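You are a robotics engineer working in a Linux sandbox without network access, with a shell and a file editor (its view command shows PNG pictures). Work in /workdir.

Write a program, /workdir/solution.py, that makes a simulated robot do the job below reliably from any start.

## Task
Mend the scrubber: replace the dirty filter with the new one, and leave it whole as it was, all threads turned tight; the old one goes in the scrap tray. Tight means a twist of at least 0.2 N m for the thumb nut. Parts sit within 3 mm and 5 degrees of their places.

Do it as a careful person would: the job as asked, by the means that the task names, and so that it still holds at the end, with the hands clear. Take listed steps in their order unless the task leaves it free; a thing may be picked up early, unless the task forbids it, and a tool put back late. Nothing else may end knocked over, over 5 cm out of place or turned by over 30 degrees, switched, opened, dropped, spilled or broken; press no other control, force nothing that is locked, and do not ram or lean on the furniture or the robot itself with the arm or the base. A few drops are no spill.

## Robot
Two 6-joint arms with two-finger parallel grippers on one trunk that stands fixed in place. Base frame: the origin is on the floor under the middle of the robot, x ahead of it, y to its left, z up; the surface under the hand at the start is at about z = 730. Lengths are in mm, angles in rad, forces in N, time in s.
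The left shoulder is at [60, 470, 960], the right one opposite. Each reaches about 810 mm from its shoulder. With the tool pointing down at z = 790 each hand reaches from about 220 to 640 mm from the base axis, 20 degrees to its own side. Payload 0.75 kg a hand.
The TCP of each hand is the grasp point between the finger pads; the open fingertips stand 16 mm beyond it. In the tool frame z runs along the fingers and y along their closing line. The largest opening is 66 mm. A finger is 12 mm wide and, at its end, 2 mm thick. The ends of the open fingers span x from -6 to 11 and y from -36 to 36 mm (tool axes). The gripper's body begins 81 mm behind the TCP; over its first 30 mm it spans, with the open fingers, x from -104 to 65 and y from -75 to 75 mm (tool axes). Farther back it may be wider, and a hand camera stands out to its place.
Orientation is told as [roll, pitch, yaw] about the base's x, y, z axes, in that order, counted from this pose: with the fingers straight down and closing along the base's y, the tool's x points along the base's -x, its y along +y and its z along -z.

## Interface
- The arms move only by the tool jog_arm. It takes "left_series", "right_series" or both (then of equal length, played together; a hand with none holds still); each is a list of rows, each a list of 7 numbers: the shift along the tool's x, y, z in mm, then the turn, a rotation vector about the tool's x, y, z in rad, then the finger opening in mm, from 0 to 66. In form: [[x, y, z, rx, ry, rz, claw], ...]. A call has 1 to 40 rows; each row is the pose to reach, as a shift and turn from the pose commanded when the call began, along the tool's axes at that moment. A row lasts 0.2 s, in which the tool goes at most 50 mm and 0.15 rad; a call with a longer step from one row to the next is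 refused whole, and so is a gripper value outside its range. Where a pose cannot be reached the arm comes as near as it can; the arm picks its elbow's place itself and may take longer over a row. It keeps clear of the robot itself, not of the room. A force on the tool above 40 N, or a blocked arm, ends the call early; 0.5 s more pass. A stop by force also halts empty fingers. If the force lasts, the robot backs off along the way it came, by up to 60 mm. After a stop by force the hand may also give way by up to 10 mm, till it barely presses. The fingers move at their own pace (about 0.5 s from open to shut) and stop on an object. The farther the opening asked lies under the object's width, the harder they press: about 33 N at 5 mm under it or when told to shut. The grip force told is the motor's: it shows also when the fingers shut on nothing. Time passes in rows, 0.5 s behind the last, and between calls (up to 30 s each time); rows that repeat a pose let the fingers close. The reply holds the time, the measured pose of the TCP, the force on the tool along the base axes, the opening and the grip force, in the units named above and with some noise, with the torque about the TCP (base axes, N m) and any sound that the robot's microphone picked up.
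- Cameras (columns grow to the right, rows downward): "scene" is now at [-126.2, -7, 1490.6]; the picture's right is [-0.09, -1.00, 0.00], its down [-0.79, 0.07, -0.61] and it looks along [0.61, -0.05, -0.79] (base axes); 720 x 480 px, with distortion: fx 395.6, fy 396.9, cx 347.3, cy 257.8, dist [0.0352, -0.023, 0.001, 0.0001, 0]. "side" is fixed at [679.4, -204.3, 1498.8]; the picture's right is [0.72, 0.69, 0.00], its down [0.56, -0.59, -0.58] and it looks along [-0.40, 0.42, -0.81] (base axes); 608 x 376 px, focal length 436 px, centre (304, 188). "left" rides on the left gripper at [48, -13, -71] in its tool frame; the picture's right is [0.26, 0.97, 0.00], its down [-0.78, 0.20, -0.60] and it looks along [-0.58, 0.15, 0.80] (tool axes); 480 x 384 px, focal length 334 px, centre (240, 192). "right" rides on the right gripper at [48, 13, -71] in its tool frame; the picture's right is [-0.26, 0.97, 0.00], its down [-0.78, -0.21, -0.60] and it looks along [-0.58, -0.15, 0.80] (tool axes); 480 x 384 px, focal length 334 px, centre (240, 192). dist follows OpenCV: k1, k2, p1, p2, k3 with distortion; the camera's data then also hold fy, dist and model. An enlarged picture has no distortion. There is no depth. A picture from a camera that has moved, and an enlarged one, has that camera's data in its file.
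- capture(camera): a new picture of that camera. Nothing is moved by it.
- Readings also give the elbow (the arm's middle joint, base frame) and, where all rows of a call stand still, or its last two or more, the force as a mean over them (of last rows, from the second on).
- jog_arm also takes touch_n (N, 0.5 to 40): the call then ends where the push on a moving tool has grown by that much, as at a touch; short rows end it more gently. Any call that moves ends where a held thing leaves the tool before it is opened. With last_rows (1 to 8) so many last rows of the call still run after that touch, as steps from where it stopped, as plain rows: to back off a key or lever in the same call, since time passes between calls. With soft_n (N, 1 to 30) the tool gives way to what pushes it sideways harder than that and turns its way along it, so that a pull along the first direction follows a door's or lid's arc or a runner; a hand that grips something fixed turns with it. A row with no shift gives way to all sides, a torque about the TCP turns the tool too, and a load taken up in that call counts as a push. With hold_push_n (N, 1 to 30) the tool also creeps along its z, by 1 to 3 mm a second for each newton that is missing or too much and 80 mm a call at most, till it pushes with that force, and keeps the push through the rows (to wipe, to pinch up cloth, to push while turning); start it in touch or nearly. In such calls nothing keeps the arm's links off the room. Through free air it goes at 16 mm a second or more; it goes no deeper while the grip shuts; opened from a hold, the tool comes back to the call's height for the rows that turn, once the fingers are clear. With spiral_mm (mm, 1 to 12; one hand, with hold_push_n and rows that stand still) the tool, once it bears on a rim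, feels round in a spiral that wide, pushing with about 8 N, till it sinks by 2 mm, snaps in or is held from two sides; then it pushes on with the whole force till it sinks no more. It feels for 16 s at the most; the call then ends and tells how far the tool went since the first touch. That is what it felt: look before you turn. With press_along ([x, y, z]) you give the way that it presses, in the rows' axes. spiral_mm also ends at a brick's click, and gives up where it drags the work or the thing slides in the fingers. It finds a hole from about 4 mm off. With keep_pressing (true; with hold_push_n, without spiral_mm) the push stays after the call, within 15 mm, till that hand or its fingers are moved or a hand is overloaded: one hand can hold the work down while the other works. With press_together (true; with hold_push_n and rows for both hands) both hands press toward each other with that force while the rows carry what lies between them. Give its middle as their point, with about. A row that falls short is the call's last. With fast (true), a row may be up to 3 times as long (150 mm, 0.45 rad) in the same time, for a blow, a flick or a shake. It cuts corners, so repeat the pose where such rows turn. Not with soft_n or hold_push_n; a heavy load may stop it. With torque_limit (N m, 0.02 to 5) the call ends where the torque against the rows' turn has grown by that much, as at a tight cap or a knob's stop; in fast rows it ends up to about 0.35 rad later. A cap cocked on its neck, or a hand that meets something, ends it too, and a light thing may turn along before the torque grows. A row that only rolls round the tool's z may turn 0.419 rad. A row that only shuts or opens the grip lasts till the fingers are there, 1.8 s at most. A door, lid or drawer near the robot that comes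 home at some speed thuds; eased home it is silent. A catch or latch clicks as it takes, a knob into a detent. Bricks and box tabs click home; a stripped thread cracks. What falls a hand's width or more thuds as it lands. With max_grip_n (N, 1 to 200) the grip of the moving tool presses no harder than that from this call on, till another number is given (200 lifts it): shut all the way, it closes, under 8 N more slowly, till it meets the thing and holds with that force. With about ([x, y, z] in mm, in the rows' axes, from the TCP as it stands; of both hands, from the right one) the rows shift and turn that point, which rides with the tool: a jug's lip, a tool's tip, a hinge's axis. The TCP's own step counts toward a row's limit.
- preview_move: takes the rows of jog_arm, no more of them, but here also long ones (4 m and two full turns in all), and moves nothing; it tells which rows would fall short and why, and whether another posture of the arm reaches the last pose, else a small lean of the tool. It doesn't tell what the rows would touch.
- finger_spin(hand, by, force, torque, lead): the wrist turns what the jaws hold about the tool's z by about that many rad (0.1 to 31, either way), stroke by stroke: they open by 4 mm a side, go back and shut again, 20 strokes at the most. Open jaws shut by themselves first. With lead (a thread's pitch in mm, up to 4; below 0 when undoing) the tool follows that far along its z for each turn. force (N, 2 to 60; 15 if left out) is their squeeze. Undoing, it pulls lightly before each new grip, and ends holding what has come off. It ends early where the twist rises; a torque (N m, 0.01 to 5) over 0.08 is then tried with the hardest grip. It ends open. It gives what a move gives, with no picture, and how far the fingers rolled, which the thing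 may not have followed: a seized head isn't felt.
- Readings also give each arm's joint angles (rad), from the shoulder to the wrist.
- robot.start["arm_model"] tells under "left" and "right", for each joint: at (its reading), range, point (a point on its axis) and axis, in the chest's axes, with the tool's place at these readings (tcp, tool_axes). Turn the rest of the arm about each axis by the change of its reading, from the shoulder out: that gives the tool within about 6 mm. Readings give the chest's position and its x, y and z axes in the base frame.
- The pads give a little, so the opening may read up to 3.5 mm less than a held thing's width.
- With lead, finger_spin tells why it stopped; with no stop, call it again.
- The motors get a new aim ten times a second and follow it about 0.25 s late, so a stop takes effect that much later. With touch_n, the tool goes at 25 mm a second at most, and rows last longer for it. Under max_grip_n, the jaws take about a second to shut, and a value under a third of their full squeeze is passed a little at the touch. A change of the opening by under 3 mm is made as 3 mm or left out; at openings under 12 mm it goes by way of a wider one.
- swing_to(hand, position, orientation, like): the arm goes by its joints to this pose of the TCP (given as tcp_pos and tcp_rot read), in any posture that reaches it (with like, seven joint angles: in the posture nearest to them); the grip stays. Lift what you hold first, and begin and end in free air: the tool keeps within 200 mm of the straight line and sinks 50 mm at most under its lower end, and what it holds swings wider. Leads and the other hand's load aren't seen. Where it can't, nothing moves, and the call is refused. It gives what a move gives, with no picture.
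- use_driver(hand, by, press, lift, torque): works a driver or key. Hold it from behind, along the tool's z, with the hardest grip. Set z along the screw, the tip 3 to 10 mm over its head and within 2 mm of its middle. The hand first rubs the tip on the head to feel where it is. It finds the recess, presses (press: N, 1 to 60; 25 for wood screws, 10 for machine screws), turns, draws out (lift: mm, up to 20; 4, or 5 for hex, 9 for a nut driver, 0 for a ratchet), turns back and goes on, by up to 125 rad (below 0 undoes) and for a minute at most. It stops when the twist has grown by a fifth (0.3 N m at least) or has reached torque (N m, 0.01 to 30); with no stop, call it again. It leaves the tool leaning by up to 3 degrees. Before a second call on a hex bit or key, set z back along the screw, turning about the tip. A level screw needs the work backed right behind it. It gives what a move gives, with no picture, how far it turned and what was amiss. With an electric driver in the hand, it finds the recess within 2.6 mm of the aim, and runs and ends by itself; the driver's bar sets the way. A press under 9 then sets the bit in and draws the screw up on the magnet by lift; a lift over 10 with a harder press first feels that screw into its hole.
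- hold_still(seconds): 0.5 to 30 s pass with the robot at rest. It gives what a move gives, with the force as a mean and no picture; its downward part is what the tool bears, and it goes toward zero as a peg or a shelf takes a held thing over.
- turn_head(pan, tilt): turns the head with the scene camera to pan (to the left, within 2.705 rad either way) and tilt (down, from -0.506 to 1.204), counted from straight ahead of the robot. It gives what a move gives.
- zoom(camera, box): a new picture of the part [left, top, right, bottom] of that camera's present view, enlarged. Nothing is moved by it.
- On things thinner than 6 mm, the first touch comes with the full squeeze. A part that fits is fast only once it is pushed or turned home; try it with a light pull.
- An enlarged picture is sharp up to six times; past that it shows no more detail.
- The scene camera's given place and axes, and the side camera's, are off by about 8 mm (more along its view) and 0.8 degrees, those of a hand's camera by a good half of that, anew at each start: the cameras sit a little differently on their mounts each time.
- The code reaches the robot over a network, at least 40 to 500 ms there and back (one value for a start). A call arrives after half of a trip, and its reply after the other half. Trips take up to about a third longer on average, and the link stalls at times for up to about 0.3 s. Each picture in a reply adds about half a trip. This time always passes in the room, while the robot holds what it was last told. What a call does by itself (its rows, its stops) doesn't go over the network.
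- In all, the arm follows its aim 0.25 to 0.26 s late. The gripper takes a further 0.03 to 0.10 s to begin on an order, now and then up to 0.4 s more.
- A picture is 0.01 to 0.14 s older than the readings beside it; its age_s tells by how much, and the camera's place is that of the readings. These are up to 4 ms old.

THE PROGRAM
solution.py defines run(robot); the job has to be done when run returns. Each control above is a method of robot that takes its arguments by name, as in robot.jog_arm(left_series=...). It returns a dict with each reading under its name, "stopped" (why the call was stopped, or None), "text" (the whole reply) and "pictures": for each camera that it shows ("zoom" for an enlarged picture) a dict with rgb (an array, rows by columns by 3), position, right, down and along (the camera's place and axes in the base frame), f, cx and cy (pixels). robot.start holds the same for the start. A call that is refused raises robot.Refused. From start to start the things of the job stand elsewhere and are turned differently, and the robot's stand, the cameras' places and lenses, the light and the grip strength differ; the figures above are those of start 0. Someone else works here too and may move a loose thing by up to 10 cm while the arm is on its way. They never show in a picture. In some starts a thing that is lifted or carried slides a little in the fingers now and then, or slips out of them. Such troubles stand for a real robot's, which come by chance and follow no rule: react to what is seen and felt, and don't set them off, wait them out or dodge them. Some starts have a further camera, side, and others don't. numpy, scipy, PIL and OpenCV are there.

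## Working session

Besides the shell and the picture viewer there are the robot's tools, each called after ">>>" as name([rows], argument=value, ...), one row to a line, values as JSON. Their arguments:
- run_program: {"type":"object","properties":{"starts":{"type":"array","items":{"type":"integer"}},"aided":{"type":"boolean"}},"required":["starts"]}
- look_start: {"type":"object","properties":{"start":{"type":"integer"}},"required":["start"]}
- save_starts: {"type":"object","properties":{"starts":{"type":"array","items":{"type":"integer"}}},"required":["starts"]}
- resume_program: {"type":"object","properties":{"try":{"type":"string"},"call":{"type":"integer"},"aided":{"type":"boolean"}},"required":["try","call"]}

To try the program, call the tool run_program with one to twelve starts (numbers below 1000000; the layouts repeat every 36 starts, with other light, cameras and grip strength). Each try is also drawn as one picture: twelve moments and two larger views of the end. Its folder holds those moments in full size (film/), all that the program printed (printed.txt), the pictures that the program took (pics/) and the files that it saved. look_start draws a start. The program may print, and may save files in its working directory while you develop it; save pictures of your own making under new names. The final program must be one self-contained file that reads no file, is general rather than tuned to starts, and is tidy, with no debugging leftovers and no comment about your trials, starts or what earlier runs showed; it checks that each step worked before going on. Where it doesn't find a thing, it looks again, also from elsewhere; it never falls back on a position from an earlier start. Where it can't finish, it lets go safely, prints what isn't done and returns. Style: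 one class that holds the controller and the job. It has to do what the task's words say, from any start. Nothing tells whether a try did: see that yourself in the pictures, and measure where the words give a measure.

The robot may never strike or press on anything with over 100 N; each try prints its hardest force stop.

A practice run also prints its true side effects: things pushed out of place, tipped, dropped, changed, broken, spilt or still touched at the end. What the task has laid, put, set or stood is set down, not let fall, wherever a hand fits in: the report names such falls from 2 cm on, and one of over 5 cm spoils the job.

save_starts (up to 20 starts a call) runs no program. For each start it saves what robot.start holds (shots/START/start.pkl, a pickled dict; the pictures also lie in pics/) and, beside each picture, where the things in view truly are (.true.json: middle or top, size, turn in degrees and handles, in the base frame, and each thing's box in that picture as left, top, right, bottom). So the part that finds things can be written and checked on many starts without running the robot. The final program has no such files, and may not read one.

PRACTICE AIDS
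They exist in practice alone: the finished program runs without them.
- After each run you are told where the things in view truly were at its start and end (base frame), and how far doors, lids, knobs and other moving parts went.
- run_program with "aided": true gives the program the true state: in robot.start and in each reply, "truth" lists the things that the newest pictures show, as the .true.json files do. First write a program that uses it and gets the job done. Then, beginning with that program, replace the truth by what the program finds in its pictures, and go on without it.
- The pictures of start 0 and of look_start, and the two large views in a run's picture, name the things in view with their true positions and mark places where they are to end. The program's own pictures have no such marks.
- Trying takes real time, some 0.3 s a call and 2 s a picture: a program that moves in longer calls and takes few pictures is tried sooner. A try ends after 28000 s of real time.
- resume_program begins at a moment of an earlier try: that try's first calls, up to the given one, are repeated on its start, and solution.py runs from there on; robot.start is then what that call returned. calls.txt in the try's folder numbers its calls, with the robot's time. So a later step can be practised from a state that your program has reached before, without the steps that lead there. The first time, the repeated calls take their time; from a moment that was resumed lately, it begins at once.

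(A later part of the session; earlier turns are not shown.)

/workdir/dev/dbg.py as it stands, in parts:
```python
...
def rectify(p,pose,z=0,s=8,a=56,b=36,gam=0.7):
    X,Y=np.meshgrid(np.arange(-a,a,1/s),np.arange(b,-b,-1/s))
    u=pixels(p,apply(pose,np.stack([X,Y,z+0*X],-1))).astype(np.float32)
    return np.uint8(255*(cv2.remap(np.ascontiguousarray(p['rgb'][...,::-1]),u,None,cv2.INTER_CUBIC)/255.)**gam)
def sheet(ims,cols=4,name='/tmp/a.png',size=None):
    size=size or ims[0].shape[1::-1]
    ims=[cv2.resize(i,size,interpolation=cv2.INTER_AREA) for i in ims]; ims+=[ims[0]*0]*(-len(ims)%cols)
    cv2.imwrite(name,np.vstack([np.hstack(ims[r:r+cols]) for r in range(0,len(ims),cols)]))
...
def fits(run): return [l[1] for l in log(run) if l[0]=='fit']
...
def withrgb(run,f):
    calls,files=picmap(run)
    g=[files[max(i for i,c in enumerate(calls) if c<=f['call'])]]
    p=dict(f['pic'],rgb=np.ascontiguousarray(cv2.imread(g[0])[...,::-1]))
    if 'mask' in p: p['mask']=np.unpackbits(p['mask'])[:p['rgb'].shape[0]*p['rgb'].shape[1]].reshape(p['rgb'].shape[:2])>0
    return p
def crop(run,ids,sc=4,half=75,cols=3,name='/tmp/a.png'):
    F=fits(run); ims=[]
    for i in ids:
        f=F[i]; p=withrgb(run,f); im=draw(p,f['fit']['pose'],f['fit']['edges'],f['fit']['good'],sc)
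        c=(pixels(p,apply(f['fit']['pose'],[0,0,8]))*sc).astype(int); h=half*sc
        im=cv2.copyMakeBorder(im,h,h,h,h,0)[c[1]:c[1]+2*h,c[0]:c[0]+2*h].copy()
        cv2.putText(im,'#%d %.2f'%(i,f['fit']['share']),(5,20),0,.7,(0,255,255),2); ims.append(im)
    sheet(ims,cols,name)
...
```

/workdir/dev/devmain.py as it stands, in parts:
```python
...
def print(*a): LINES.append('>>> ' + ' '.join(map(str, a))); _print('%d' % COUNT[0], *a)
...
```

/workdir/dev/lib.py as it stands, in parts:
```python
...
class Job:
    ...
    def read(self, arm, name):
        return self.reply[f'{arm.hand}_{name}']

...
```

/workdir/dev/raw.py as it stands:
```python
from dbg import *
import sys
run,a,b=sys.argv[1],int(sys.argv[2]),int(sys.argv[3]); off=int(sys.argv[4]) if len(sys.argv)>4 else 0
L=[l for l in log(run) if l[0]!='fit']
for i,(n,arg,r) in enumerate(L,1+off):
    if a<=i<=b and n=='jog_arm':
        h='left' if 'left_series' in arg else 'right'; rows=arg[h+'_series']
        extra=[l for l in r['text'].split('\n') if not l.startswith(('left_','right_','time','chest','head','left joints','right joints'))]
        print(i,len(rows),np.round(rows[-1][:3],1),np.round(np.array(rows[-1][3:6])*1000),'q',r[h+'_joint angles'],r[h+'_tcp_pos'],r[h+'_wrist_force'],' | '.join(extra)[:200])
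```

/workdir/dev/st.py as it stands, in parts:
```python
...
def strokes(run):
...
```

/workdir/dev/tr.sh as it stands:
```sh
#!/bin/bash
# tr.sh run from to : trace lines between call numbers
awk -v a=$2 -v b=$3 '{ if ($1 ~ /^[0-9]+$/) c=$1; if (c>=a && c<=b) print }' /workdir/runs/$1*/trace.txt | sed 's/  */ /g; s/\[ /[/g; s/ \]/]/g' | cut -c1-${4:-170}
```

```bash
cd /workdir/dev; ./tr.sh 030_start153 615 680 200; python raw.py 030_start153 640 644; python raw.py 030_start153 655 659
```

```text
615 t951 TRUE nut 481,45,855,168,3
616 t952 TRUE nut 480,49,855,168,2
616 t952 settle 2 True [0.2 -1.5 -2.6 0.1 0.4 -0.3]
617 t952 hold right nut True #169 0.51 [-0.3 -0.2 0.7 0.6 1.2 0.] [-1.1 0.1 -3. 1. 3.1 0.3]
617 t952 sight left True #170 0.71 [-1.7 -0.4 0.5 -0.9 1.1 -0.7] s23 [478.9 85.7 738.5] -90.1 [-15 20 -35 22 52 22] [35.2 0.3 23.7]
618 t954 TRUE nut 479,45,850,168,2
618 t954 settle 1 True [-1.6 0.1 -2.7 0.2 0.2 -0.]
619 t955 TRUE nut 478,45,847,168,2
620 t956 TRUE nut 476,45,850,167,2
620 t956 settle 1 True [0.5 0.7 -4.6 0.1 0. 0.2]
621 t958 TRUE nut 475,45,838,168,1
621 t958 dab [0.8 1.3 1.7 0.2 -0.2 0.] [-7.6, 8.2, 1.8] h 6.3
622 t958 hold right nut True #171 0.55 [-0.5 -0.1 0.7 0.1 -0.8 -0.] [-1.6 -0. -2.2 1.1 2.3 0.2]
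622 t958 sight left True #172 0.72 [0.3 0.2 1.6 -1.2 0.5 0.1] s35 [481.6 83.6 737.7] -89.9 [-15 31 -51 21 51 21] [38.8 -5.1 6.3]
624 t961 TRUE nut 475,45,841,168,1
625 t963 TRUE nut 477,43,849,168,2
625 t963 lift 3 4.1
626 t964 TRUE nut 479,47,843,168,1
628 t966 settle 3 True [0.3 0.5 2.8 -0.5 -0.5 0.2]
629 t967 TRUE nut 481,48,841,167,1
630 t970 TRUE nut 480,48,835,168,0
630 t970 dab [-0.7 0.2 2.5 0.6 0.4 0.2] [2.5, -3.1, 8.8] h 5.5
631 t970 hold right nut True #173 0.49 [-0.1 -0.2 -0. -0.4 0.6 -0.] [-2.8 -0.5 -0.5 0.8 2.9 0.3]
631 t970 sight left True #174 0.63 [-0.1 0.2 -0.6 -0.3 0.3 0.3] s5 [482.4 83. 737.5] -89.7 [-15 32 -55 21 51 21] [36.4 0.7 6.1]
632 t971 TRUE nut 480,49,835,83,0
632 t971 roll J7 1.263 gap 24.6 33.1 F [3.0, -3.5, 2.7] M 0.0 [481.8 49.3 849.6]
633 t972 TRUE base 480,85,788,-90,0; fan 479,84,817,-90,0; cart 479,84,798,-90,0; nut 480,121,832,113,0 480,49,838,82,0
634 t973 TRUE base 480,85,785,-90,0; fan 479,85,815,-90,0; cart 479,85,796,-90,0; nut 480,121,829,113,0 480,49,835,82,0
635 t974 lift 1 3.5
637 t976 sight left True #176 0.58 [-0.5 -0.5 1. -0.4 0.2 -0.1] s6 [482.6 82.9 737.3] -89.8 [-15 34 -58 20 50 21] 
637 t976 rise 5.55 exp 5.76 #177 0.67 [-1.2 -0.4 -0.2 0.1 -0.2 -0.]
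640 t982 settle 2 True [-0.7 -0.5 -2.1 1.4 1.1 -0.1]
642 t984 roll J7 2.749 gap 25.0 7.1 F [1.0, -0.5, 1.6] M -0.01 [482.8 47.3 852.9]
643 t987 STOP row 3 (left hand): the held thing left the tool
643 t987 TRUE nut 480,49,835,85,0
>>> Trying again: the left hand was stopped.
644 t990 move [481. 47.4 892.9] [1.6 -1.3 1. 1.3 1.3 -0.] [5.0, -6.5, -0.7]
646 t993 sight left True #179 0.63 [2.7 2.7 -0.1 0.9 -0.4 0.9] s16 [481.9 83.1 736.8] -89.1 [-15 30 -51 21 55 21] 
646 t993 ===== 10 tighten the right nut
648 t1000 sight left True #180 0.63 [-1. -1.6 4. -1.2 0.6 0.1] s33 [483.2 82.1 736.7] -89.0 [-15 38 -56 20 46 20] 
650 t1003 settle 2 True [2.2 0. 0.9 2. 1.7 -0.2]
651 t1003 sight left True #182 0.57 [-0.2 -0.3 -0.6 -0.8 0.3 -0.4] s11 [484.1 81.6 736.6] -89.2 [-15 38 -58 20 45 19] 
652 t1003 sight left True #183 0.60 [0. -0.1 1.2 -0.9 0.3 0.2] s20 [485.2 81. 736.5] -89.1 [-15 41 -61 18 42 18] 
652 t1003 rise 4.88 exp 5.59 #184 0.56 [-1. -1.1 -0.7 0.1 -0.3 0.]
656 t1011 settle 3 True [0.2 -1.1 0.6 1.7 1.8 0.1]
658 t1014 STOP row 1 (left hand): the held thing left the tool
>>> Trying again: the left hand was stopped.
659 t1017 move [482.2 45.7 887.5] [2.4 -2.1 7.5 0.8 1. 0.] [0.1, -0.7, -2.8]
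661 t1022 sight left True #186 0.66 [1.7 2.2 -1.4 1.1 -0.7 -0.] s24 [484.7 81.6 735.6] -89.0 [-16 39 -61 19 52 17] 
661 t1022 ===== 10 tighten the right nut
663 t1030 sight left True #187 0.62 [-1.6 -1.2 -0.5 0.4 0.1 -0.1] s7 [483.7 82.3 735.5] -89.0 [-16 38 -60 20 50 19] 
665 t1033 settle 2 True [1.3 -0.3 1.4 2.2 1.7 0.1]
666 t1033 sight left True #189 0.60 [-0.2 -0.4 -0.4 0.3 -0. 0.1] s5 [483.9 82.1 735.6] -89.1 [-16 40 -62 20 49 18] 
667 t1033 sight left True #191 0.59 [-0.2 0. -1. 0.3 -0.1 0.1] s20 [484.8 81.6 735.5] -89.2 [-16 42 -64 19 47 17] 
667 t1033 rise 5.48 exp 5.59 #192 0.58 [-1.2 -0.9 -0.1 0. -0.1 0.]
671 t1043 settle 3 True [1.1 0.1 3. 1.2 1.3 -0.1]
673 t1045 TRUE base 480,85,789,-90,1; fan 479,84,819,-90,1; cart 479,84,800,-90,1; new 480,85,780,90,1; nut 479,121,833,113,1 479,49,839,85,1
673 t1045 roll J7 2.745 gap 25.0 8.0 F [-5.4, 6.2, -3.9] M -0.02 [482.9 48.2 838.8]
674 t1046 TRUE base 480,85,785,-90,0; fan 479,84,815,-90,0; cart 479,84,796,-90,0; new 480,85,776,90,0; nut 480,121,829,113,0 480,49,835,85,0
676 t1048 settle 1 True [-0.4 -0.8 1.1 1.5 1.6 0.]
678 t1051 roll J7 2.744 gap 25.3 8.2 F [-0.1, 1.0, -0.4] M 0.0 [485. 47. 847.2]
679 t1054 TRUE nut 481,50,836,140,1
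679 t1054 roll J7 -2.735 gap 25.3 7.4 F [-6.5, 7.0, -0.1] M 0.03 [485. 49.1 844.4]
680 t1056 TRUE nut 480,49,834,139,0
640 3 [-3.4  2.3  6.3] [ -8. -22.   1.] q [0.798, 1.03, 0.0, 0.578, -0.017, 1.477, 2.747] [480.8, 43.7, 853.1] [2.8, -1.8, 1.4] 
641 1 [ 1.2 -0.6 -5.9] [ 4.  9. -0.] q [0.798, 1.03, 0.0, 0.565, -0.017, 1.487, 2.747] [481.2, 43.3, 856.8] [-6.7, 6.2, -0.4] 
642 1 [0. 0. 0.] [0. 0. 0.] q [0.799, 1.031, 0.0, 0.565, -0.019, 1.485, 2.749] [480.6, 42.6, 856.0] [1.0, -0.5, 1.6] 
643 14 [0. 0. 0.] [   0.    0. -784.] q [0.803, 1.03, 0.0, 0.565, -0.021, 1.484, 1.635] [480.4, 41.6, 857.0] [6.6, -7.1, 7.2] stopped in row 3 (left hand): the held thing left the tool; the commanded pose is now the measured one
644 11 [ -1.1  -2.5 -56.1] [60.  4. -2.] q [0.803, 0.955, 0.0, 0.583, -0.021, 1.51, 1.635] [478.6, 43.0, 895.9] [5.0, -6.5, -0.7] 
655 3 [ 2.2  1.9 -0.1] [6. 5. 5.] q [0.798, 1.031, 0.0, 0.595, -0.019, 1.457, 2.751] [481.1, 43.8, 846.5] [4.0, -2.9, 0.4] 
656 3 [  5.6  -2.4 -27.6] [16. 42. -2.] q [0.799, 1.025, 0.0, 0.592, -0.019, 1.461, 2.751] [481.4, 43.3, 852.2] [0.1, 0.5, -1.8] 
657 1 [-4.2  2.1 17.7] [-11. -28.   1.] q [0.799, 1.023, 0.0, 0.592, -0.019, 1.457, 2.752] [481.3, 42.4, 852.6] [1.1, -0.4, -0.8] 
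658 1 [0. 0. 0.] [0. 0. 0.] q [0.803, 1.021, 0.0, 0.569, -0.019, 1.475, 2.754] [480.9, 39.6, 860.9] [-1.8, 2.3, 0.5] stopped in row 1 (left hand): the held thing left the tool; the commanded pose is now the measured one
659 11 [  2.2  -2.1 -56. ] [23. 56. -2.] q [0.805, 0.949, 0.0, 0.6, -0.023, 1.492, 2.754] [478.2, 42.1, 893.2] [0.1, -0.7, -2.8] 
```

```bash
cd /workdir/dev; ./tr.sh 030_start151 195 235 200; python raw.py 030_start151 214 221; cat st.py
```

```text
195 t295 roll J7 -2.744 gap 25.1 9.5 F [-7.3, 9.0, -0.3] M 0.0 [424.7 3.1 846.7]
196 t299 TRUE nut 429,0,833,169,0
196 t299 roll J7 2.733 gap 25.2 9.5 F [-6.6, 9.2, -4.5] M -0.01 [425.8 3.5 846.9]
198 t301 lift 1 1.8
200 t304 sight left True #52 0.66 [0.1 -0. 0. 0.4 -0.2 -0.2] s4 [425.8 37.4 738.8] -90.2 [26 16 -19 -83 31 -74] 
200 t304 rise 1.75 exp 2.76 #53 0.56 [0.1 0.4 -1. -0.2 -0.1 0.]
205 t311 settle 4 True [0.3 0.7 1.6 0.8 0.6 0.]
207 t314 roll J7 -2.744 gap 25.2 9.0 F [-3.5, 4.6, -0.5] M 0.02 [425. 2. 842.4]
208 t317 TRUE nut 430,-1,833,122,0
208 t317 roll J7 2.740 gap 25.2 8.7 F [-5.3, 5.4, -5.0] M -0.04 [425.9 2.1 843.6]
211 t321 lift 2 -1.4
213 t324 sight left True #54 0.63 [0.3 0.2 -0.1 0.1 -0.2 0.] s1 [425.7 37.4 738.8] -90.2 [26 15 -18 -83 32 -74] 
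213 t324 rise 3.49 exp 3.63 #55 0.59 [0.3 0.7 -0.1 -0. -0.1 -0.]
216 t328 settle 2 True [-0.5 -0.1 -0.4 0.7 0.6 -0.]
218 t331 roll J7 -2.745 gap 25.2 9.1 F [0.4, -1.1, -0.2] M -0.01 [424.4 3.1 843.2]
219 t335 TRUE base 431,28,793,-85,7; fan 428,32,822,-84,7; cart 430,29,803,-84,7; old 431,27,783,-84,7; nut 431,-3,845,77,7
219 t335 roll J7 2.741 gap 25.2 9.3 F [-4.5, 6.4, -0.8] M -0.06 [427. 2.5 855.]
220 t336 TRUE base 433,26,789,-85,4; fan 433,28,819,-85,4; cart 433,27,800,-85,4; old 434,26,780,-85,4; nut 435,-7,840,76,4
221 t337 lift 1 2.2
223 t340 sight left False #56 0.70 [11.4 4.5 3.8 0.5 -3.5 5.1] s590 [425.7 37.4 738.8] -90.2 [26 15 -18 -83 32 -74] 
>>> Trying again: the scrubber has shifted.
225 t346 move [427.1 2.5 906.3] [1.8 -1.9 0.7 1.4 1.1 0.3] [-0.5, -0.3, -2.0]
229 t357 settle 1 True [0.8 1.2 -1.2 0.2 0. -0.]
230 t360 move [428.1 50.7 782.8] [-0.1 0. -1.5 -0. 0.1 0.5] [0.9, -0.5, 2.4]
231 t362 settle 1 True [0.6 0.2 0.5 0.1 -0.1 0.2]
232 t363 roll J7 -0.589 gap 53.4 33.2 F [-0.2, 1.5, 6.8] M -0.08 [427.5 50.5 778.4]
234 t366 TRUE base 435,23,803,-84,5; fan 434,25,833,-84,5; cart 435,24,814,-84,5; old 436,23,794,-84,5; nut 437,-9,854,77,5
234 t366 lift 2 0.2
235 t367 TRUE base 429,34,805,-90,7; fan 426,36,835,-90,7; cart 428,35,816,-90,7; old 430,33,796,-90,7; nut 424,2,856,71,7
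235 t367 settle 1 True [-0.6 -0.4 -1.3 -0.1 -0.2 0.]
214 1 [-2.9 -2.7 15.7] [ 10. -24.  -2.] q [0.883, 1.031, 0.0, 0.567, 0.086, 1.482, -2.745] [427.7, -4.2, 855.9] [5.7, -6.9, -0.1] 
215 3 [-0.4 -4.4  8.3] [  9. -12.  -6.] q [0.883, 1.031, 0.0, 0.571, 0.084, 1.478, -2.745] [428.5, -3.8, 854.5] [1.7, -2.5, 1.0] 
216 3 [-1.8 -0.7 -0. ] [ 4. -9. -0.] q [0.881, 1.04, 0.0, 0.562, 0.082, 1.494, -2.745] [427.5, -2.0, 852.1] [4.0, -5.6, 1.2] 
217 1 [ 1.   1.  -5.9] [-4.  9.  1.] q [0.881, 1.042, 0.0, 0.565, 0.08, 1.492, -2.745] [427.5, -1.3, 850.8] [5.4, -6.8, -0.9] 
218 1 [0. 0. 0.] [0. 0. 0.] q [0.883, 1.04, 0.0, 0.578, 0.082, 1.484, -2.745] [426.7, -0.9, 847.7] [0.4, -1.1, -0.2] 
219 14 [0. 0. 0.] [  0.   0. 788.] q [0.88, 1.037, 0.0, 0.546, 0.082, 1.508, 2.742] [429.3, -1.5, 859.6] [-4.5, 6.4, -0.8] 
220 1 [0. 0. 0.] [0. 0. 0.] q [0.88, 1.037, 0.0, 0.56, 0.082, 1.497, 2.745] [428.8, -0.9, 854.0] [-4.6, 5.9, -1.6] 
221 3 [  5.6  -0.1 -25.8] [17. 40.  4.] q [0.88, 1.025, 0.0, 0.559, 0.082, 1.499, 2.745] [429.6, -2.1, 862.8] [0.6, -1.2, -2.4] 
from dbg import *
import sys
def strokes(run):
    L=[l for l in log(run) if l[0]!='fit']; out=[]
    def nuts(r): return [t for t in r.get('truth',[]) if t['name']=='thumb nut']
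    def base(r): return [t for t in r.get('truth',[]) if t['name']=='scrubber fan']
    for i in range(1,len(L)):
        n,a,r=L[i]; p=L[i-1][2]
        if n!='jog_arm' or 'left_series' not in a or 'left_joint angles' not in p: continue
        rows=np.array(a['left_series'])
        if rows[-1][6]>0 or abs(rows[:,:5]).max()>1e-6 or abs(rows[-1][5])<0.5: continue
        d=r['left_joint angles'][6]-p['left_joint angles'][6]
        tcp=np.array(p['left_tcp_pos'])
        if not nuts(p) or not nuts(r): continue
        a0=min(nuts(p),key=lambda t:np.linalg.norm(t['centre']-tcp)); a1=min(nuts(r),key=lambda t:np.linalg.norm(t['centre']-tcp))
        miss=(np.degrees(d)-(a1['yaw']-a0['yaw'])+180)%360-180
        out.append((i+1,p['left_grasp_force'],np.degrees(d),miss,a0['centre'],a1['centre'],a0['tilt'],a1['tilt'],np.array(r['left_tcp_pos'])-tcp,p['left_wrist_force'][2],r['left_wrist_force'][2],r['left_moment'][2],bool(r.get('stopped'))))
    return out
if __name__=='__main__':
  for run in sys.argv[1:]:
    print(run)
    for s in strokes(run): print('%d g%.0f d%.0f miss%.0f z%d>%d dxy%d,%d tilt%d>%d hand%s Fz%.0f>%.0f M%.2f %s'%(s[0],s[1],s[2],s[3],s[4][2],s[5][2],s[5][0]-s[4][0],s[5][1]-s[4][1],s[6],s[7],np.round(s[8]).astype(int),s[9],s[10],s[11],'STOP'*s[12]))
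```

```bash
cd /workdir/dev; grep -n ">>>\|=====" ../runs/030_start148/trace.txt | head -20; python st.py 030_start148 | head -22
```

```text
2:0 t0 ===== 0 find the scrubber
11:19 t39 ===== 1 take off the left nut
93:131 t202 ===== 2 take off the right nut
139:>>> Trying again: the scrubber has shifted.
142:198 t303 ===== 2 take off the right nut
174:>>> Trying again: the left hand was stopped.
178:242 t383 ===== 2 take off the right nut
186:>>> Trying again: the fingers did not close on the right nut.
189:254 t407 ===== 2 take off the right nut
195:>>> Trying again: the right nut is not on its stud.
197:261 t420 ===== 2 take off the right nut
223:290 t459 ===== 3 take off the fan
245:309 t489 ===== 4 take off the cartridge
273:331 t522 ===== 5 lay the dirty filter in the scrap tray
300:357 t563 ===== 6 fit the new filter
345:400 t636 ===== 7 fit the cartridge
358:>>> Trying again: the cartridge slipped out of the hand.
359:409 t654 ===== 7 fit the cartridge
399:451 t709 ===== 8 fit the fan
422:472 t740 ===== 9 tighten the left nut
030_start148
32 g33 d51 miss-0 z829>830 dxy0,1 tilt0>0 hand[ 0 -2  0] Fz8>1 M-0.05 
46 g8 d314 miss1 z830>830 dxy0,0 tilt0>0 hand[0 0 0] Fz0>4 M-0.03 
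55 g8 d314 miss2 z831>831 dxy1,0 tilt0>0 hand[1 0 0] Fz0>0 M-0.03 
66 g8 d314 miss1 z831>833 dxy0,-1 tilt0>1 hand[1 1 1] Fz1>0 M0.01 
76 g9 d314 miss1 z832>833 dxy0,1 tilt0>0 hand[1 1 0] Fz2>2 M-0.04 
87 g10 d314 miss1 z833>834 dxy0,0 tilt0>0 hand[2 1 0] Fz0>3 M-0.02 
97 g9 d314 miss0 z834>835 dxy0,0 tilt0>0 hand[1 0 0] Fz-0>6 M-0.05 
109 g9 d98 miss1 z835>835 dxy-1,0 tilt0>0 hand[ 0 -1  0] Fz1>2 M-0.03 
120 g9 d314 miss1 z835>835 dxy0,0 tilt0>1 hand[0 0 0] Fz0>1 M0.00 
148 g33 d51 miss1 z829>830 dxy0,1 tilt0>1 hand[ 0 -1  1] Fz8>5 M-0.06 
160 g8 d314 miss3 z830>833 dxy-1,1 tilt0>1 hand[1 1 2] Fz1>-3 M-0.04 
170 g8 d314 miss5 z830>832 dxy-2,-1 tilt0>1 hand[0 0 2] Fz1>-4 M-0.03 
180 g8 d314 miss2 z831>832 dxy0,-1 tilt0>0 hand[2 0 0] Fz0>1 M0.02 
189 g8 d314 miss2 z832>834 dxy-1,1 tilt0>1 hand[-1  1 -1] Fz0>-1 M-0.02 
212 g8 d314 miss1 z833>835 dxy0,1 tilt0>1 hand[0 1 2] Fz1>-4 M0.01 
221 g8 d315 miss8 z834>835 dxy-1,0 tilt0>0 hand[2 1 1] Fz1>-0 M-0.07 
230 g9 d281 miss0 z835>838 dxy-3,-4 tilt0>3 hand[ 1 -1  3] Fz0>0 M0.00 
520 g8 d-315 miss-1 z835>835 dxy1,0 tilt0>0 hand[1 0 0] Fz0>2 M0.05 
530 g9 d-314 miss-1 z834>834 dxy1,1 tilt0>1 hand[0 0 0] Fz1>-1 M0.07 
540 g8 d-315 miss-2 z833>833 dxy0,0 tilt0>0 hand[0 0 0] Fz1>0 M0.02 
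552 g8 d-314 miss-1 z832>832 dxy0,0 tilt0>0 hand[-1 -1 -1] Fz5>1 M0.06 
```

```bash
cd /workdir/dev; ./tr.sh 030_start148 222 262 200; for s in 142 143 144 145 146 147 149 150 151 152 153; do python - <<E
from st import *
S=strokes('030_start$s')
tot=0;out=[]
for s in S:
    if s[2]<0: break
    if s[1]>20 and tot: out.append(round(tot/360,2)); tot=0
    tot+=s[2]-s[3]
out.append(round(tot/360,2))
print($s,out)
E
done
```

```text
223 t349 lift 1 -1.1
225 t352 sight left True #69 0.60 [0.2 -0.1 -0.1 0.3 -0.1 -0.2] s3 [433.9 41. 739.2] -90.0 [22 4 0 -79 -23 10] 
225 t352 rise 3.07 exp 4.94 #70 0.52 [0.6 -0.1 -1.9 -0.2 0.2 0.]
227 t357 settle 1 True [0.6 -0.6 -2. 1.2 1. 0.1]
229 t359 roll J7 -2.745 gap 25.3 9.1 F [-6.0, 6.8, 0.3] M -0.02 [431.1 6.8 846.9]
230 t363 TRUE cart 430,35,796,-90,0; old 430,35,776,-90,0; nut 426,-4,838,-53,3
230 t363 roll J7 2.163 gap 25.3 8.8 F [-1.9, 2.0, 0.0] M 0.0 [432. 5.3 849.6]
231 t364 TRUE nut 418,-9,836,-53,74
232 t365 TRUE nut 422,1,836,-63,62
232 t365 lift 1 -1.4
234 t368 sight left True #71 0.63 [-0.5 0.9 -0. -0.2 0.3 -0.2] s5 [434.7 40.9 739.2] -90.2 [23 5 -2 -78 -24 9] 
234 t368 rise 8.7 exp 5.65 #72 0.31 [-0.5 -0.8 3. 0.1 -0.1 0.]
237 t372 settle 2 True [-0.3 0.6 -1.4 1.5 1.1 0.]
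239 t375 STOP row 1 (left hand): the held thing left the tool
239 t375 TRUE nut 416,8,832,-38,28
>>> Trying again: the left hand was stopped.
240 t377 TRUE nut 412,9,829,-27,0
240 t377 move [432.8 7.9 888.2] [0.7 -2.1 0.6 1.5 1.1 -0.1] [5.0, -6.4, -1.5]
242 t383 sight left True #74 0.63 [-0.2 -0.6 -0.1 -0.4 0.5 -0.2] s5 [434.7 40.4 739.6] -90.3 [23 1 4 -79 -30 10] 
242 t383 ===== 2 take off the right nut
244 t389 sight left True #76 0.64 [-2.5 -5.4 0.3 -5.3 2.2 -0.3] s3 [435.3 39.9 739.8] -90.4 [23 1 3 -79 -29 11] 
245 t393 settle 1 True [1.7 0.1 2.1 2.4 1.5 0.1]
246 t393 sight left True #77 0.61 [-0.1 -0.3 -0.2 -0.2 0.5 -0.] s4 [435.5 39.2 739.9] -90.4 [23 1 2 -78 -30 11] 
247 t393 sight left True #78 0.61 [-0.1 0. 0. -0.1 0.3 -0.] s2 [435.7 38.8 739.9] -90.4 [23 1 1 -78 -31 11] 
247 t393 rise -0.95 exp 6.00 #79 0.31 [-0.5 2.2 -7. -0.2 -0.1 -0.]
249 t396 settle 1 True [-0.2 0.4 -3. 2.2 1.8 -0.]
251 t399 roll J7 -2.750 gap 0.0 0.0 F [1.6, 0.0, 0.5] M -0.02 [435.6 1.9 853.]
>>> Trying again: the fingers did not close on the right nut.
252 t402 move [436. 2. 894.9] [-0.4 -0.2 -1.9 1.9 1.5 0.] [8.3, -10.0, 1.3]
254 t407 sight left True #81 0.63 [-0.4 -0.5 0.6 -0.1 0.1 0.1] s1 [435.7 38.7 740.] -90.3 [23 3 0 -78 -32 11] 
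254 t407 ===== 2 take off the right nut
256 t414 sight left True #82 0.61 [0.2 0.4 -0.2 -0. 0.1 -0.1] s0 [435.9 38.6 740.1] -90.4 [23 2 0 -78 -32 12] 
257 t416 settle 1 True [0.1 0.3 -0.5 3. 2.4 0.2]
258 t416 sight left True #83 0.62 [-0.2 0. -0. -0.1 0.2 -0.] s1 [436.1 38.3 740.2] -90.4 [23 2 0 -77 -32 12] 
259 t416 sight left True #84 0.62 [-0. -0. -0. -0. 0.1 -0.] s0 [436.1 38.2 740.2] -90.4 [23 2 0 -77 -33 12] 
259 t416 rise None exp 6.00 #85 0.18 [-0.3 1.1 -4. -0.1 -0.1 -0.]
>>> Trying again: the right nut is not on its stud.
261 t420 move [433. 2.3 904.9] [2.3 -0.1 1.1 1.1 0.7 0.1] [-0.9, 0.6, -3.0]
261 t420 ===== 2 take off the right nut
142 [np.float64(6.51), np.float64(1.01)]
143 [np.float64(6.51), np.float64(6.46)]
144 [np.float64(6.5), np.float64(6.51)]
145 [np.float64(6.51), np.float64(6.51)]
146 [np.float64(6.5), np.float64(6.5)]
147 [np.float64(6.5), np.float64(6.46)]
149 [np.float64(6.5), np.float64(6.46)]
150 [np.float64(6.51), np.float64(6.47)]
151 [np.float64(6.5), np.float64(6.46)]
152 [np.float64(6.51), np.float64(6.49)]
153 [np.float64(6.52), np.float64(6.46)]
```

```bash
cd /workdir/dev; grep -n "look\|>>>\|TRUE nut.*,1[678][0-9]$" ../runs/030_start150/trace.txt | sed 's/  */ /g' | cut -c1-170 | tail -40; grep -n "fan" ../runs/020_start72/trace.txt | sed 's/  */ /g' | cut -c1-170 | tail -12
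```

```text
364:438 t667 look left left nut True #125 0.82 [ 0.3 -0.4 -1. -0.3 0.1 0. ] [293.6 63.3 738.1] y-45 t0.0
366:441 t671 look left left nut True #126 0.59 [ 0.1 0.5 0. -0.1 -0.1 -0. ] [294. 63.6 738.4] y-45 t0.0
516:613 t909 look left right nut True #160 0.79 [-0.8 -0.5 -3. -0.3 0.2 -0. ] [334.6 64.3 738.2] y-45 t0.0
518:616 t913 look left right nut True #161 0.56 [ 0.7 0.8 -1.3 -0.3 0.1 -0. ] [335. 64.7 738.5] y-45 t0.0
527:624 t926 TRUE nut 365,5,745,-21,180
528:>>> Trying again: the right nut slipped out of the hand.
532:630 t932 look left right nut True #166 0.30 [-9.5 3.4 -1.8 0.1 -0.4 -0. ] [432.6 7.5 827.3] y-90 t0.0
533:632 t936 look left right nut True #167 0.32 [7.4 0.9 0.6 0.1 0.3 0. ] [433.5 0.1 827.9] y-90 t0.0
539:>>> Trying again: the right nut is not on its stud.
544:645 t965 look left right nut False #178 0.23 [-9.9 3.4 -1.1 0.1 -0.3 0. ] [428.1 -0.9 829.5] y-90 t0.0
545:647 t967 look left right nut False #179 0.24 [ 2. 0.3 0.7 0.1 -0.2 0. ] [435.2 10.5 823.5] y-90 t0.0
546:649 t968 look left right nut False #180 0.47 [-35.6 4. -28.8 -7.6 11. 0. ] [428.1 -0.9 829.5] y-90 t0.0
547:651 t970 look left right nut False #181 0.48 [-20.9 -1.7 -17.6 -1.1 -8.3 0. ] [435.2 10.5 823.5] y-90 t0.0
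549:656 t980 look left right nut True #183 0.65 [ 1.8 4.4 -5.6 0.2 -0.2 -0. ] [364.4 4.7 733.9] y-90 t0.0
550:658 t984 look left right nut True #184 0.68 [-0.3 -0.5 -0.7 -0.1 0. 0. ] [363.9 4.9 733.2] y-90 t0.0
552:660 t986 look left right nut True #185 0.58 [-0.2 0. 0.9 0. 0.5 0. ] [363.7 5. 734.1] y-0 t0.0
554:662 t988 look left right nut True #186 0.43 [ 0.2 0.4 1.4 -0. 0.3 -0. ] [362.8 5. 738.2] y-0 t0.0
558:666 t994 TRUE nut 365,4,758,-21,179
563:>>> Trying again: the right nut slipped out of the hand.
567:674 t1010 look left right nut True #192 0.44 [-0.1 -8.4 -6.8 0.2 -0.1 0. ] [419.7 -0.2 822.5] y-91 t0.0
568:676 t1012 look left right nut True #193 0.44 [-2.1 -2.1 0.5 0.3 -0.1 -0. ] [417.6 2. 823. ] y-91 t0.0
570:678 t1015 look left right nut False #194 0.41 [-23.6 29.1 5. 0.8 0.1 -0. ] [417.6 2. 823. ] y-46 t0.0
571:>>> Trying again: the right nut is no longer where it was.
575:684 t1022 look left right nut True #199 0.37 [ 0.1 -8.6 -5.2 0.3 0.1 0. ] [419.6 -0.6 824.2] y-90 t0.0
576:686 t1025 look left right nut True #200 0.40 [-1.9 -2.4 -1.7 -0.4 0. 0. ] [417.2 1.3 822.5] y-90 t0.0
578:688 t1028 look left right nut False #201 0.42 [-18.8 26.8 3.8 0.3 -0.4 -0. ] [417.2 1.3 822.5] y-45 t0.0
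579:>>> Trying again: the right nut is no longer where it was.
583:694 t1034 look left right nut True #206 0.39 [-0.2 -8.7 -4.8 0.2 0.2 -0. ] [419.5 0.1 824.6] y-90 t0.0
584:696 t1037 look left right nut True #207 0.43 [-2.2 0.5 -1.4 0.1 0. -0. ] [420.1 2.4 823.3] y-90 t0.0
586:698 t1040 look left right nut True #208 0.42 [-3.9 -1.6 7.6 0.7 -0.7 0. ] [416.2 3.9 830.9] y-45 t0.0
588:700 t1042 look left right nut True #209 0.41 [ 0.1 0.2 0.6 0.1 -0.6 0. ] [416.4 4. 831.5] y-45 t0.0
592:>>> Trying again: the fingers did not close on the right nut.
599:707 t1055 look left right nut False #212 0.45 [-18.6 23.4 -1.1 -0.5 -0.2 0. ] [416.4 4. 831.5] y-45 t0.0
600:>>> Trying again: the right nut is no longer where it was.
604:713 t1061 look left right nut True #217 0.38 [ 1. -10.2 -6.1 0.3 -0.3 0. ] [418.3 -1.2 823.4] y-90 t0.0
605:715 t1064 look left right nut True #218 0.41 [-1.9 1. -0.3 0. -0.1 0. ] [419.3 0.7 823.1] y-90 t0.0
607:717 t1067 look left right nut False #219 0.52 [-17.7 30.7 -4.2 -0.4 0.3 0. ] [419.3 0.7 823.1] y-45 t0.0
608:>>> Trying again: the right nut is no longer where it was.
609:>>> Stopped because it went wrong too often. Not done: tighten the right nut; check the work.
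610:>>> t 1071.2 cpu 65
417:522 t858 hold fan True #135 0.64 [ 0.2 -0. 0.3 -0. -1. -0.1] [14.7 0.1 0.3 -0.3 0.3 0.5]
428:533 t876 TRUE fan 289,79,759,-86,162; nut 249,114,749,-66,41 288,115,747,-13,18
430:534 t877 TRUE fan 285,78,762,-89,142; nut 243,114,745,-58,0 291,114,749,-18,38
431:535 t878 TRUE fan 286,78,761,-89,144; nut 292,114,748,-18,36
435:538 t881 TRUE fan 287,77,761,-89,146
436:539 t884 TRUE fan 294,77,755,-86,170; nut 299,112,747,-17,10
441:543 t890 TRUE fan 294,75,755,-86,171
445:546 t894 TRUE fan 284,70,765,-93,127; nut 303,112,745,-18,0
447:547 t895 TRUE fan 280,70,767,-95,114
448:548 t896 TRUE fan 288,70,764,-95,134
450:549 t897 TRUE fan 292,71,759,-88,157
452:550 t899 TRUE fan 296,70,755,-87,170; nut 243,117,760,-58,1
```

```bash
cd /workdir/dev; grep -n "TRUE" ../runs/030_start150/trace.txt | tail -4; python - <<'E'
from dbg import *
crop('030_start150',[159,160,183,184,185,186,192,193,208],sc=4,half=55)
E
grep -n "fan" ../runs/020_start72/trace.txt | sed 's/  */ /g' | cut -c1-170 | grep -n "16[0-9]\|17[0-9]\|look" | tail -20; ls ../runs/020_start72/pics | tail -30 | tr '\n' ' '
```

```text
562:668 t1000    TRUE nut 420,1,835,79,152
590:702 t1047    TRUE nut 418,-1,834,78,155
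593:703 t1050    TRUE nut 419,0,875,78,152
595:704 t1052    TRUE nut 419,0,835,78,153
2:132:206 t344 TRUE fan 381,83,816,-90,1; nut 381,47,832,170,1
11:209:311 t509 look left fan True #78 0.81 [-0.7 -0.3 0.3 0.5 -0.9 0.7] [379.8 85.7 808.2] y-89 t0.0
12:210:313 t512 look left fan True #79 0.79 [ 0.4 -0.1 -0.4 0.2 0.4 0.4] [379.7 85.4 807.8] y-89 t0.0
23:233:333 t547 look left fan True #90 0.83 [-0.2 -0.5 1. -0.2 1. -0.2] [265.9 265. 740.3] y0 t0.0
26:347:438 t733 look left fan True #122 0.81 [-1.8 1.4 0.6 0.3 0.1 -0.2] [264.1 266.3 740.9] y-0 t0.0
27:349:441 t737 look left fan True #123 0.79 [ 0.8 -0.3 -0.5 0.2 0.7 0.2] [265. 266.1 740.3] y0 t0.0
30:356:446 t748 TRUE fan 286,89,756,-85,168; nut 289,115,747,-13,12
33:360:451 t756 look left fan True #125 0.60 [-0.2 -8.2 -0.6 -3.5 -0.3 -0.3] [371.1 85.8 807.8] y-90 t3.5
34:361:453 t760 look left fan True #126 0.55 [-0.6 3.9 -7.1 -1.5 -0.1 -0.1] [374.6 86.3 800.5] y-91 t5.0
36:363:455 t765 look left fan True #127 0.59 [-4.8 4.3 -5.2 -0.2 0. -0. ] [378.5 91.1 794.8] y-91 t5.2
37:365:458 t769 look left fan True #128 0.62 [ 5.6 1.6 -1.9 4.2 0.4 0.2] [379.8 85.5 792.8] y-90 t0.0
45:428:533 t876 TRUE fan 289,79,759,-86,162; nut 249,114,749,-66,41 288,115,747,-13,18
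49:436:539 t884 TRUE fan 294,77,755,-86,170; nut 299,112,747,-17,10
50:441:543 t890 TRUE fan 294,75,755,-86,171
55:452:550 t899 TRUE fan 296,70,755,-87,170; nut 243,117,760,-58,1
736_left.json 736_left.png 738_left.json 738_left.png 740_left.json 740_left.png 742_left.json 742_left.png 744_left.json 744_left.png 746_left.json 746_left.png 748_left.json 748_left.png 751_left.json 751_left.png 754_left.json 754_left.png 756_left.json 756_left.png 759_left.json 759_left.png 761_left.json 761_left.png 763_left.json 763_left.png 765_left.json 765_left.png 767_left.json 767_left.png 
```

View /tmp/a.png

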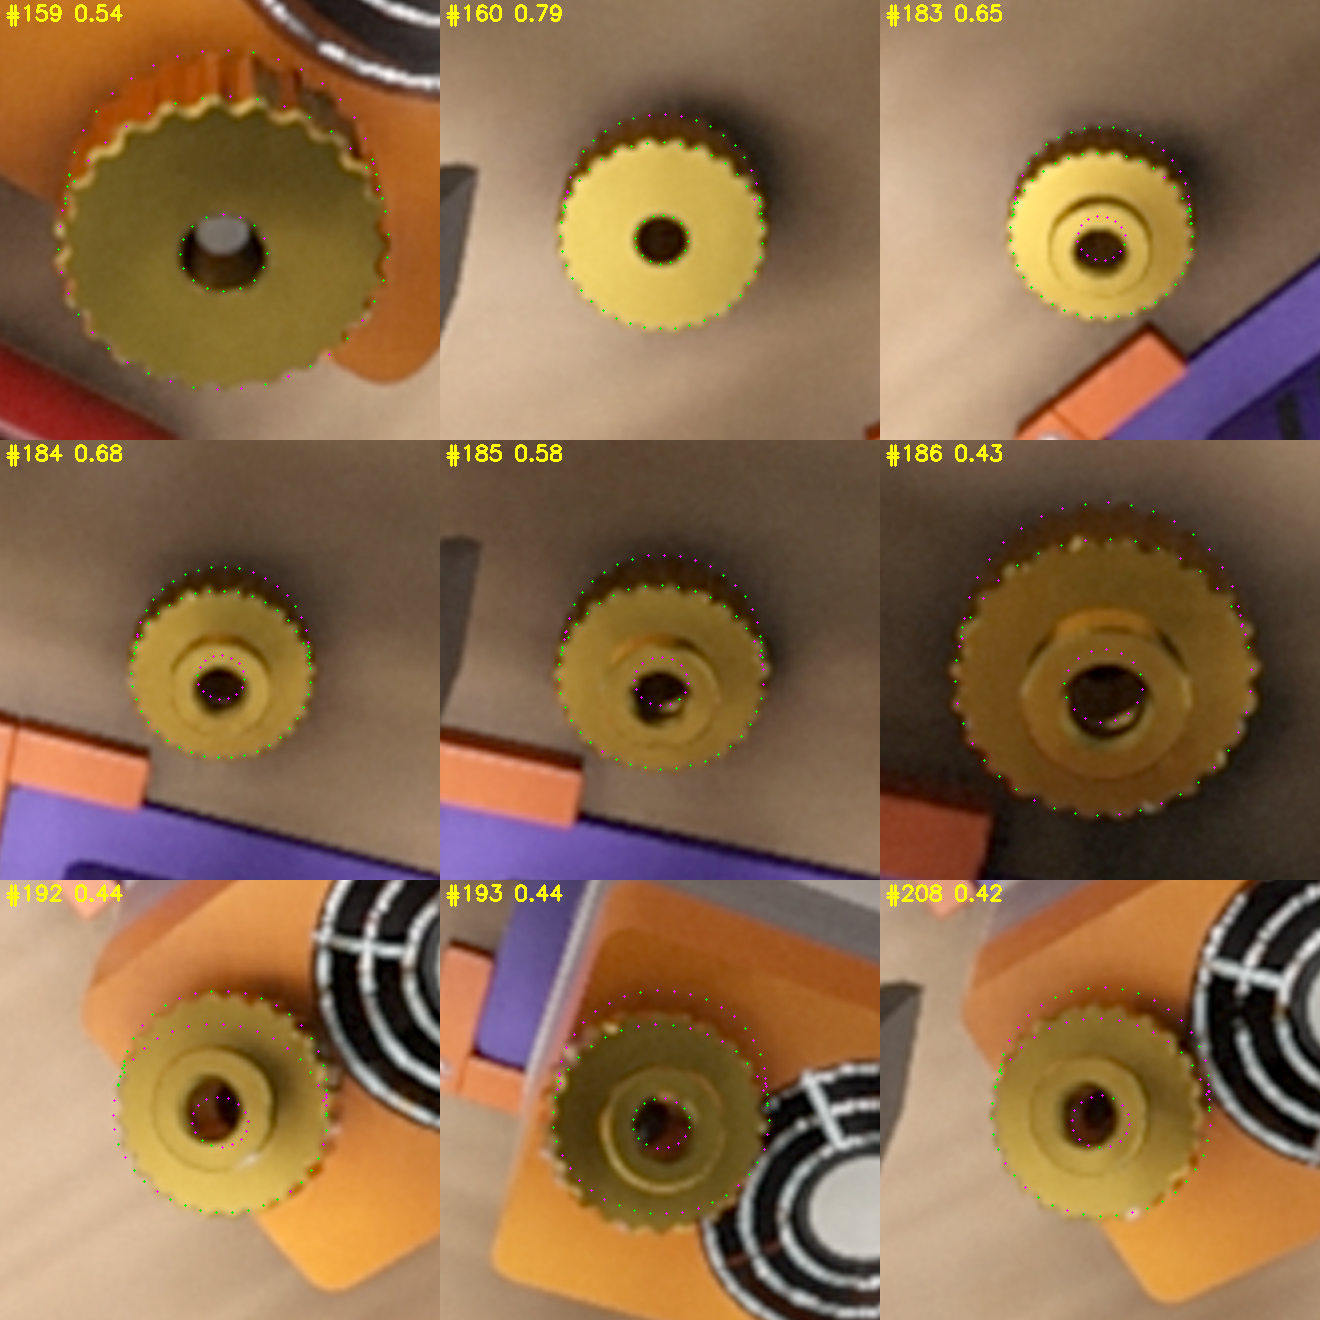

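```bash
cd /workdir/dev; python - <<'E'
from dbg import *
import os
fs=sorted(glob.glob('/workdir/runs/020_start72/pics/*.png'),key=lambda g:int(os.path.basename(g).split('_')[0]))
n=[int(os.path.basename(g).split('_')[0]) for g in fs]
sel=[g for g,k in zip(fs,n) if 446<=k<=600][:48:2]
ims=[]
for g in sel:
    im=cv2.resize(cv2.imread(g),(320,256)); cv2.putText(im,os.path.basename(g),(5,20),0,.6,(0,255,255),2); ims.append(im)
sheet(ims,6)
E
```

```text
(no output)
```

View /tmp/a.png

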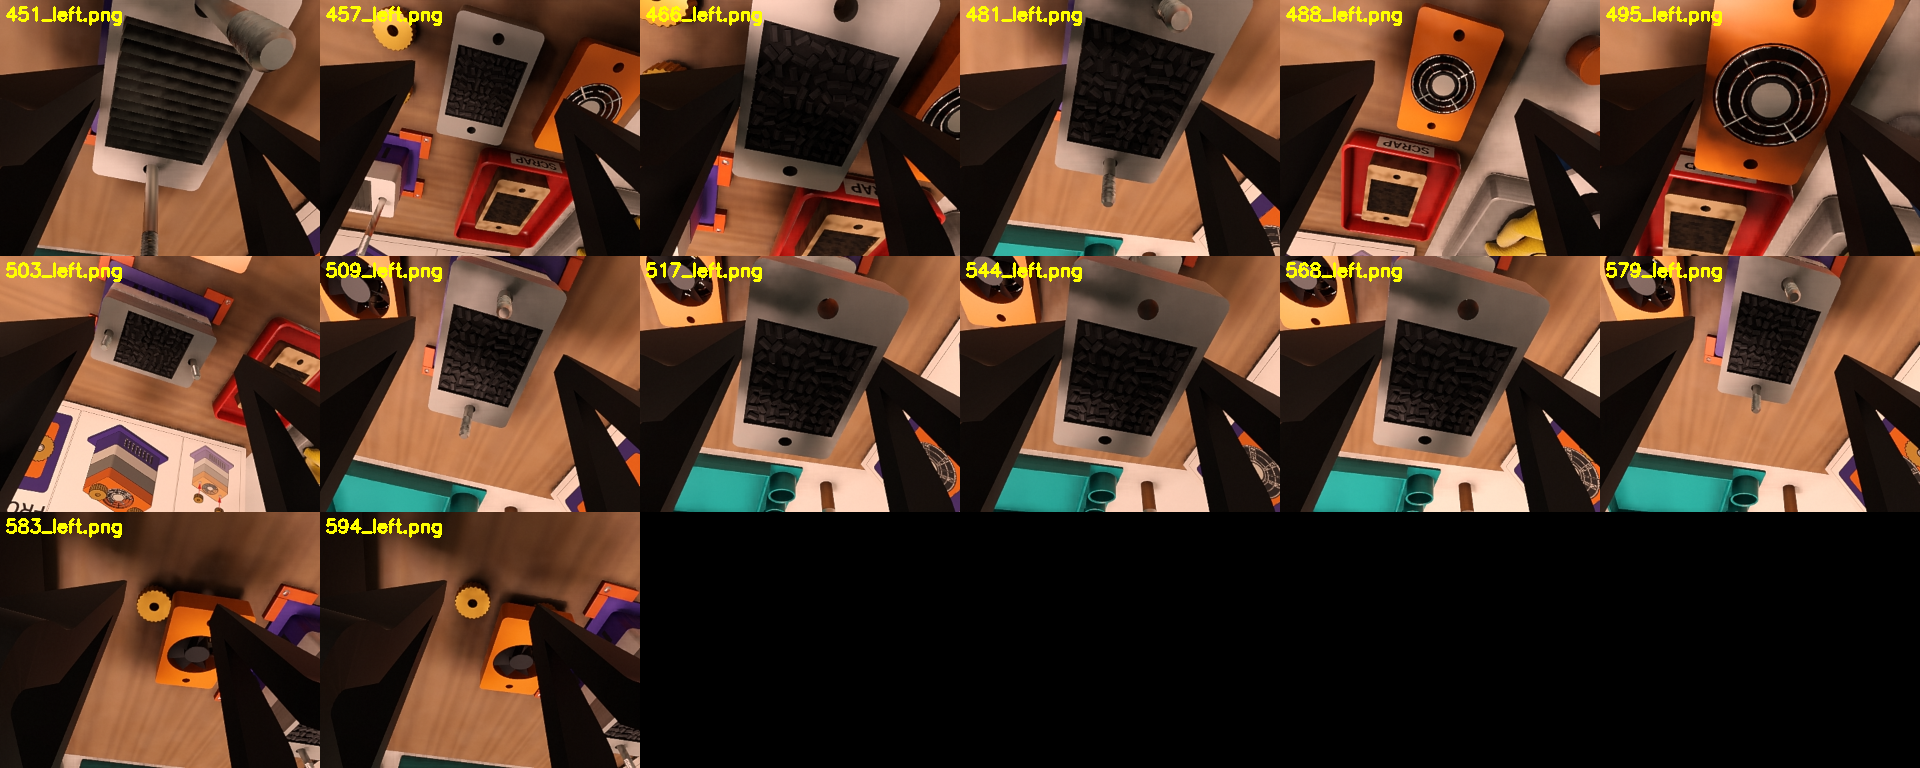

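```bash
cd /workdir/dev; grep -n "look left fan" ../runs/020_start72/trace.txt | sed 's/  */ /g' | cut -c1-150 | tail -22; python - <<'E'
from dbg import *
import re
ims=[]
for run in ['030_start14%d'%k for k in range(3,10)]+['030_start150']:
    t=open(glob.glob('/workdir/runs/%s*/trace.txt'%run)[0]).read()
    ids=[int(m) for m in re.findall(r'look left fan True #(\d+)',t)][:2]
    F=fits(run)
    for i in ids:
        f=F[i]; ims.append(rectify(withrgb(run,f),f['fit']['pose'],16,6,32,30))
sheet(ims,4)
E
```

```text
209:311 t509 look left fan True #78 0.81 [-0.7 -0.3 0.3 0.5 -0.9 0.7] [379.8 85.7 808.2] y-89 t0.0
210:313 t512 look left fan True #79 0.79 [ 0.4 -0.1 -0.4 0.2 0.4 0.4] [379.7 85.4 807.8] y-89 t0.0
233:333 t547 look left fan True #90 0.83 [-0.2 -0.5 1. -0.2 1. -0.2] [265.9 265. 740.3] y0 t0.0
347:438 t733 look left fan True #122 0.81 [-1.8 1.4 0.6 0.3 0.1 -0.2] [264.1 266.3 740.9] y-0 t0.0
349:441 t737 look left fan True #123 0.79 [ 0.8 -0.3 -0.5 0.2 0.7 0.2] [265. 266.1 740.3] y0 t0.0
360:451 t756 look left fan True #125 0.60 [-0.2 -8.2 -0.6 -3.5 -0.3 -0.3] [371.1 85.8 807.8] y-90 t3.5
361:453 t760 look left fan True #126 0.55 [-0.6 3.9 -7.1 -1.5 -0.1 -0.1] [374.6 86.3 800.5] y-91 t5.0
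363:455 t765 look left fan True #127 0.59 [-4.8 4.3 -5.2 -0.2 0. -0. ] [378.5 91.1 794.8] y-91 t5.2
365:458 t769 look left fan True #128 0.62 [ 5.6 1.6 -1.9 4.2 0.4 0.2] [379.8 85.5 792.8] y-90 t0.0
```

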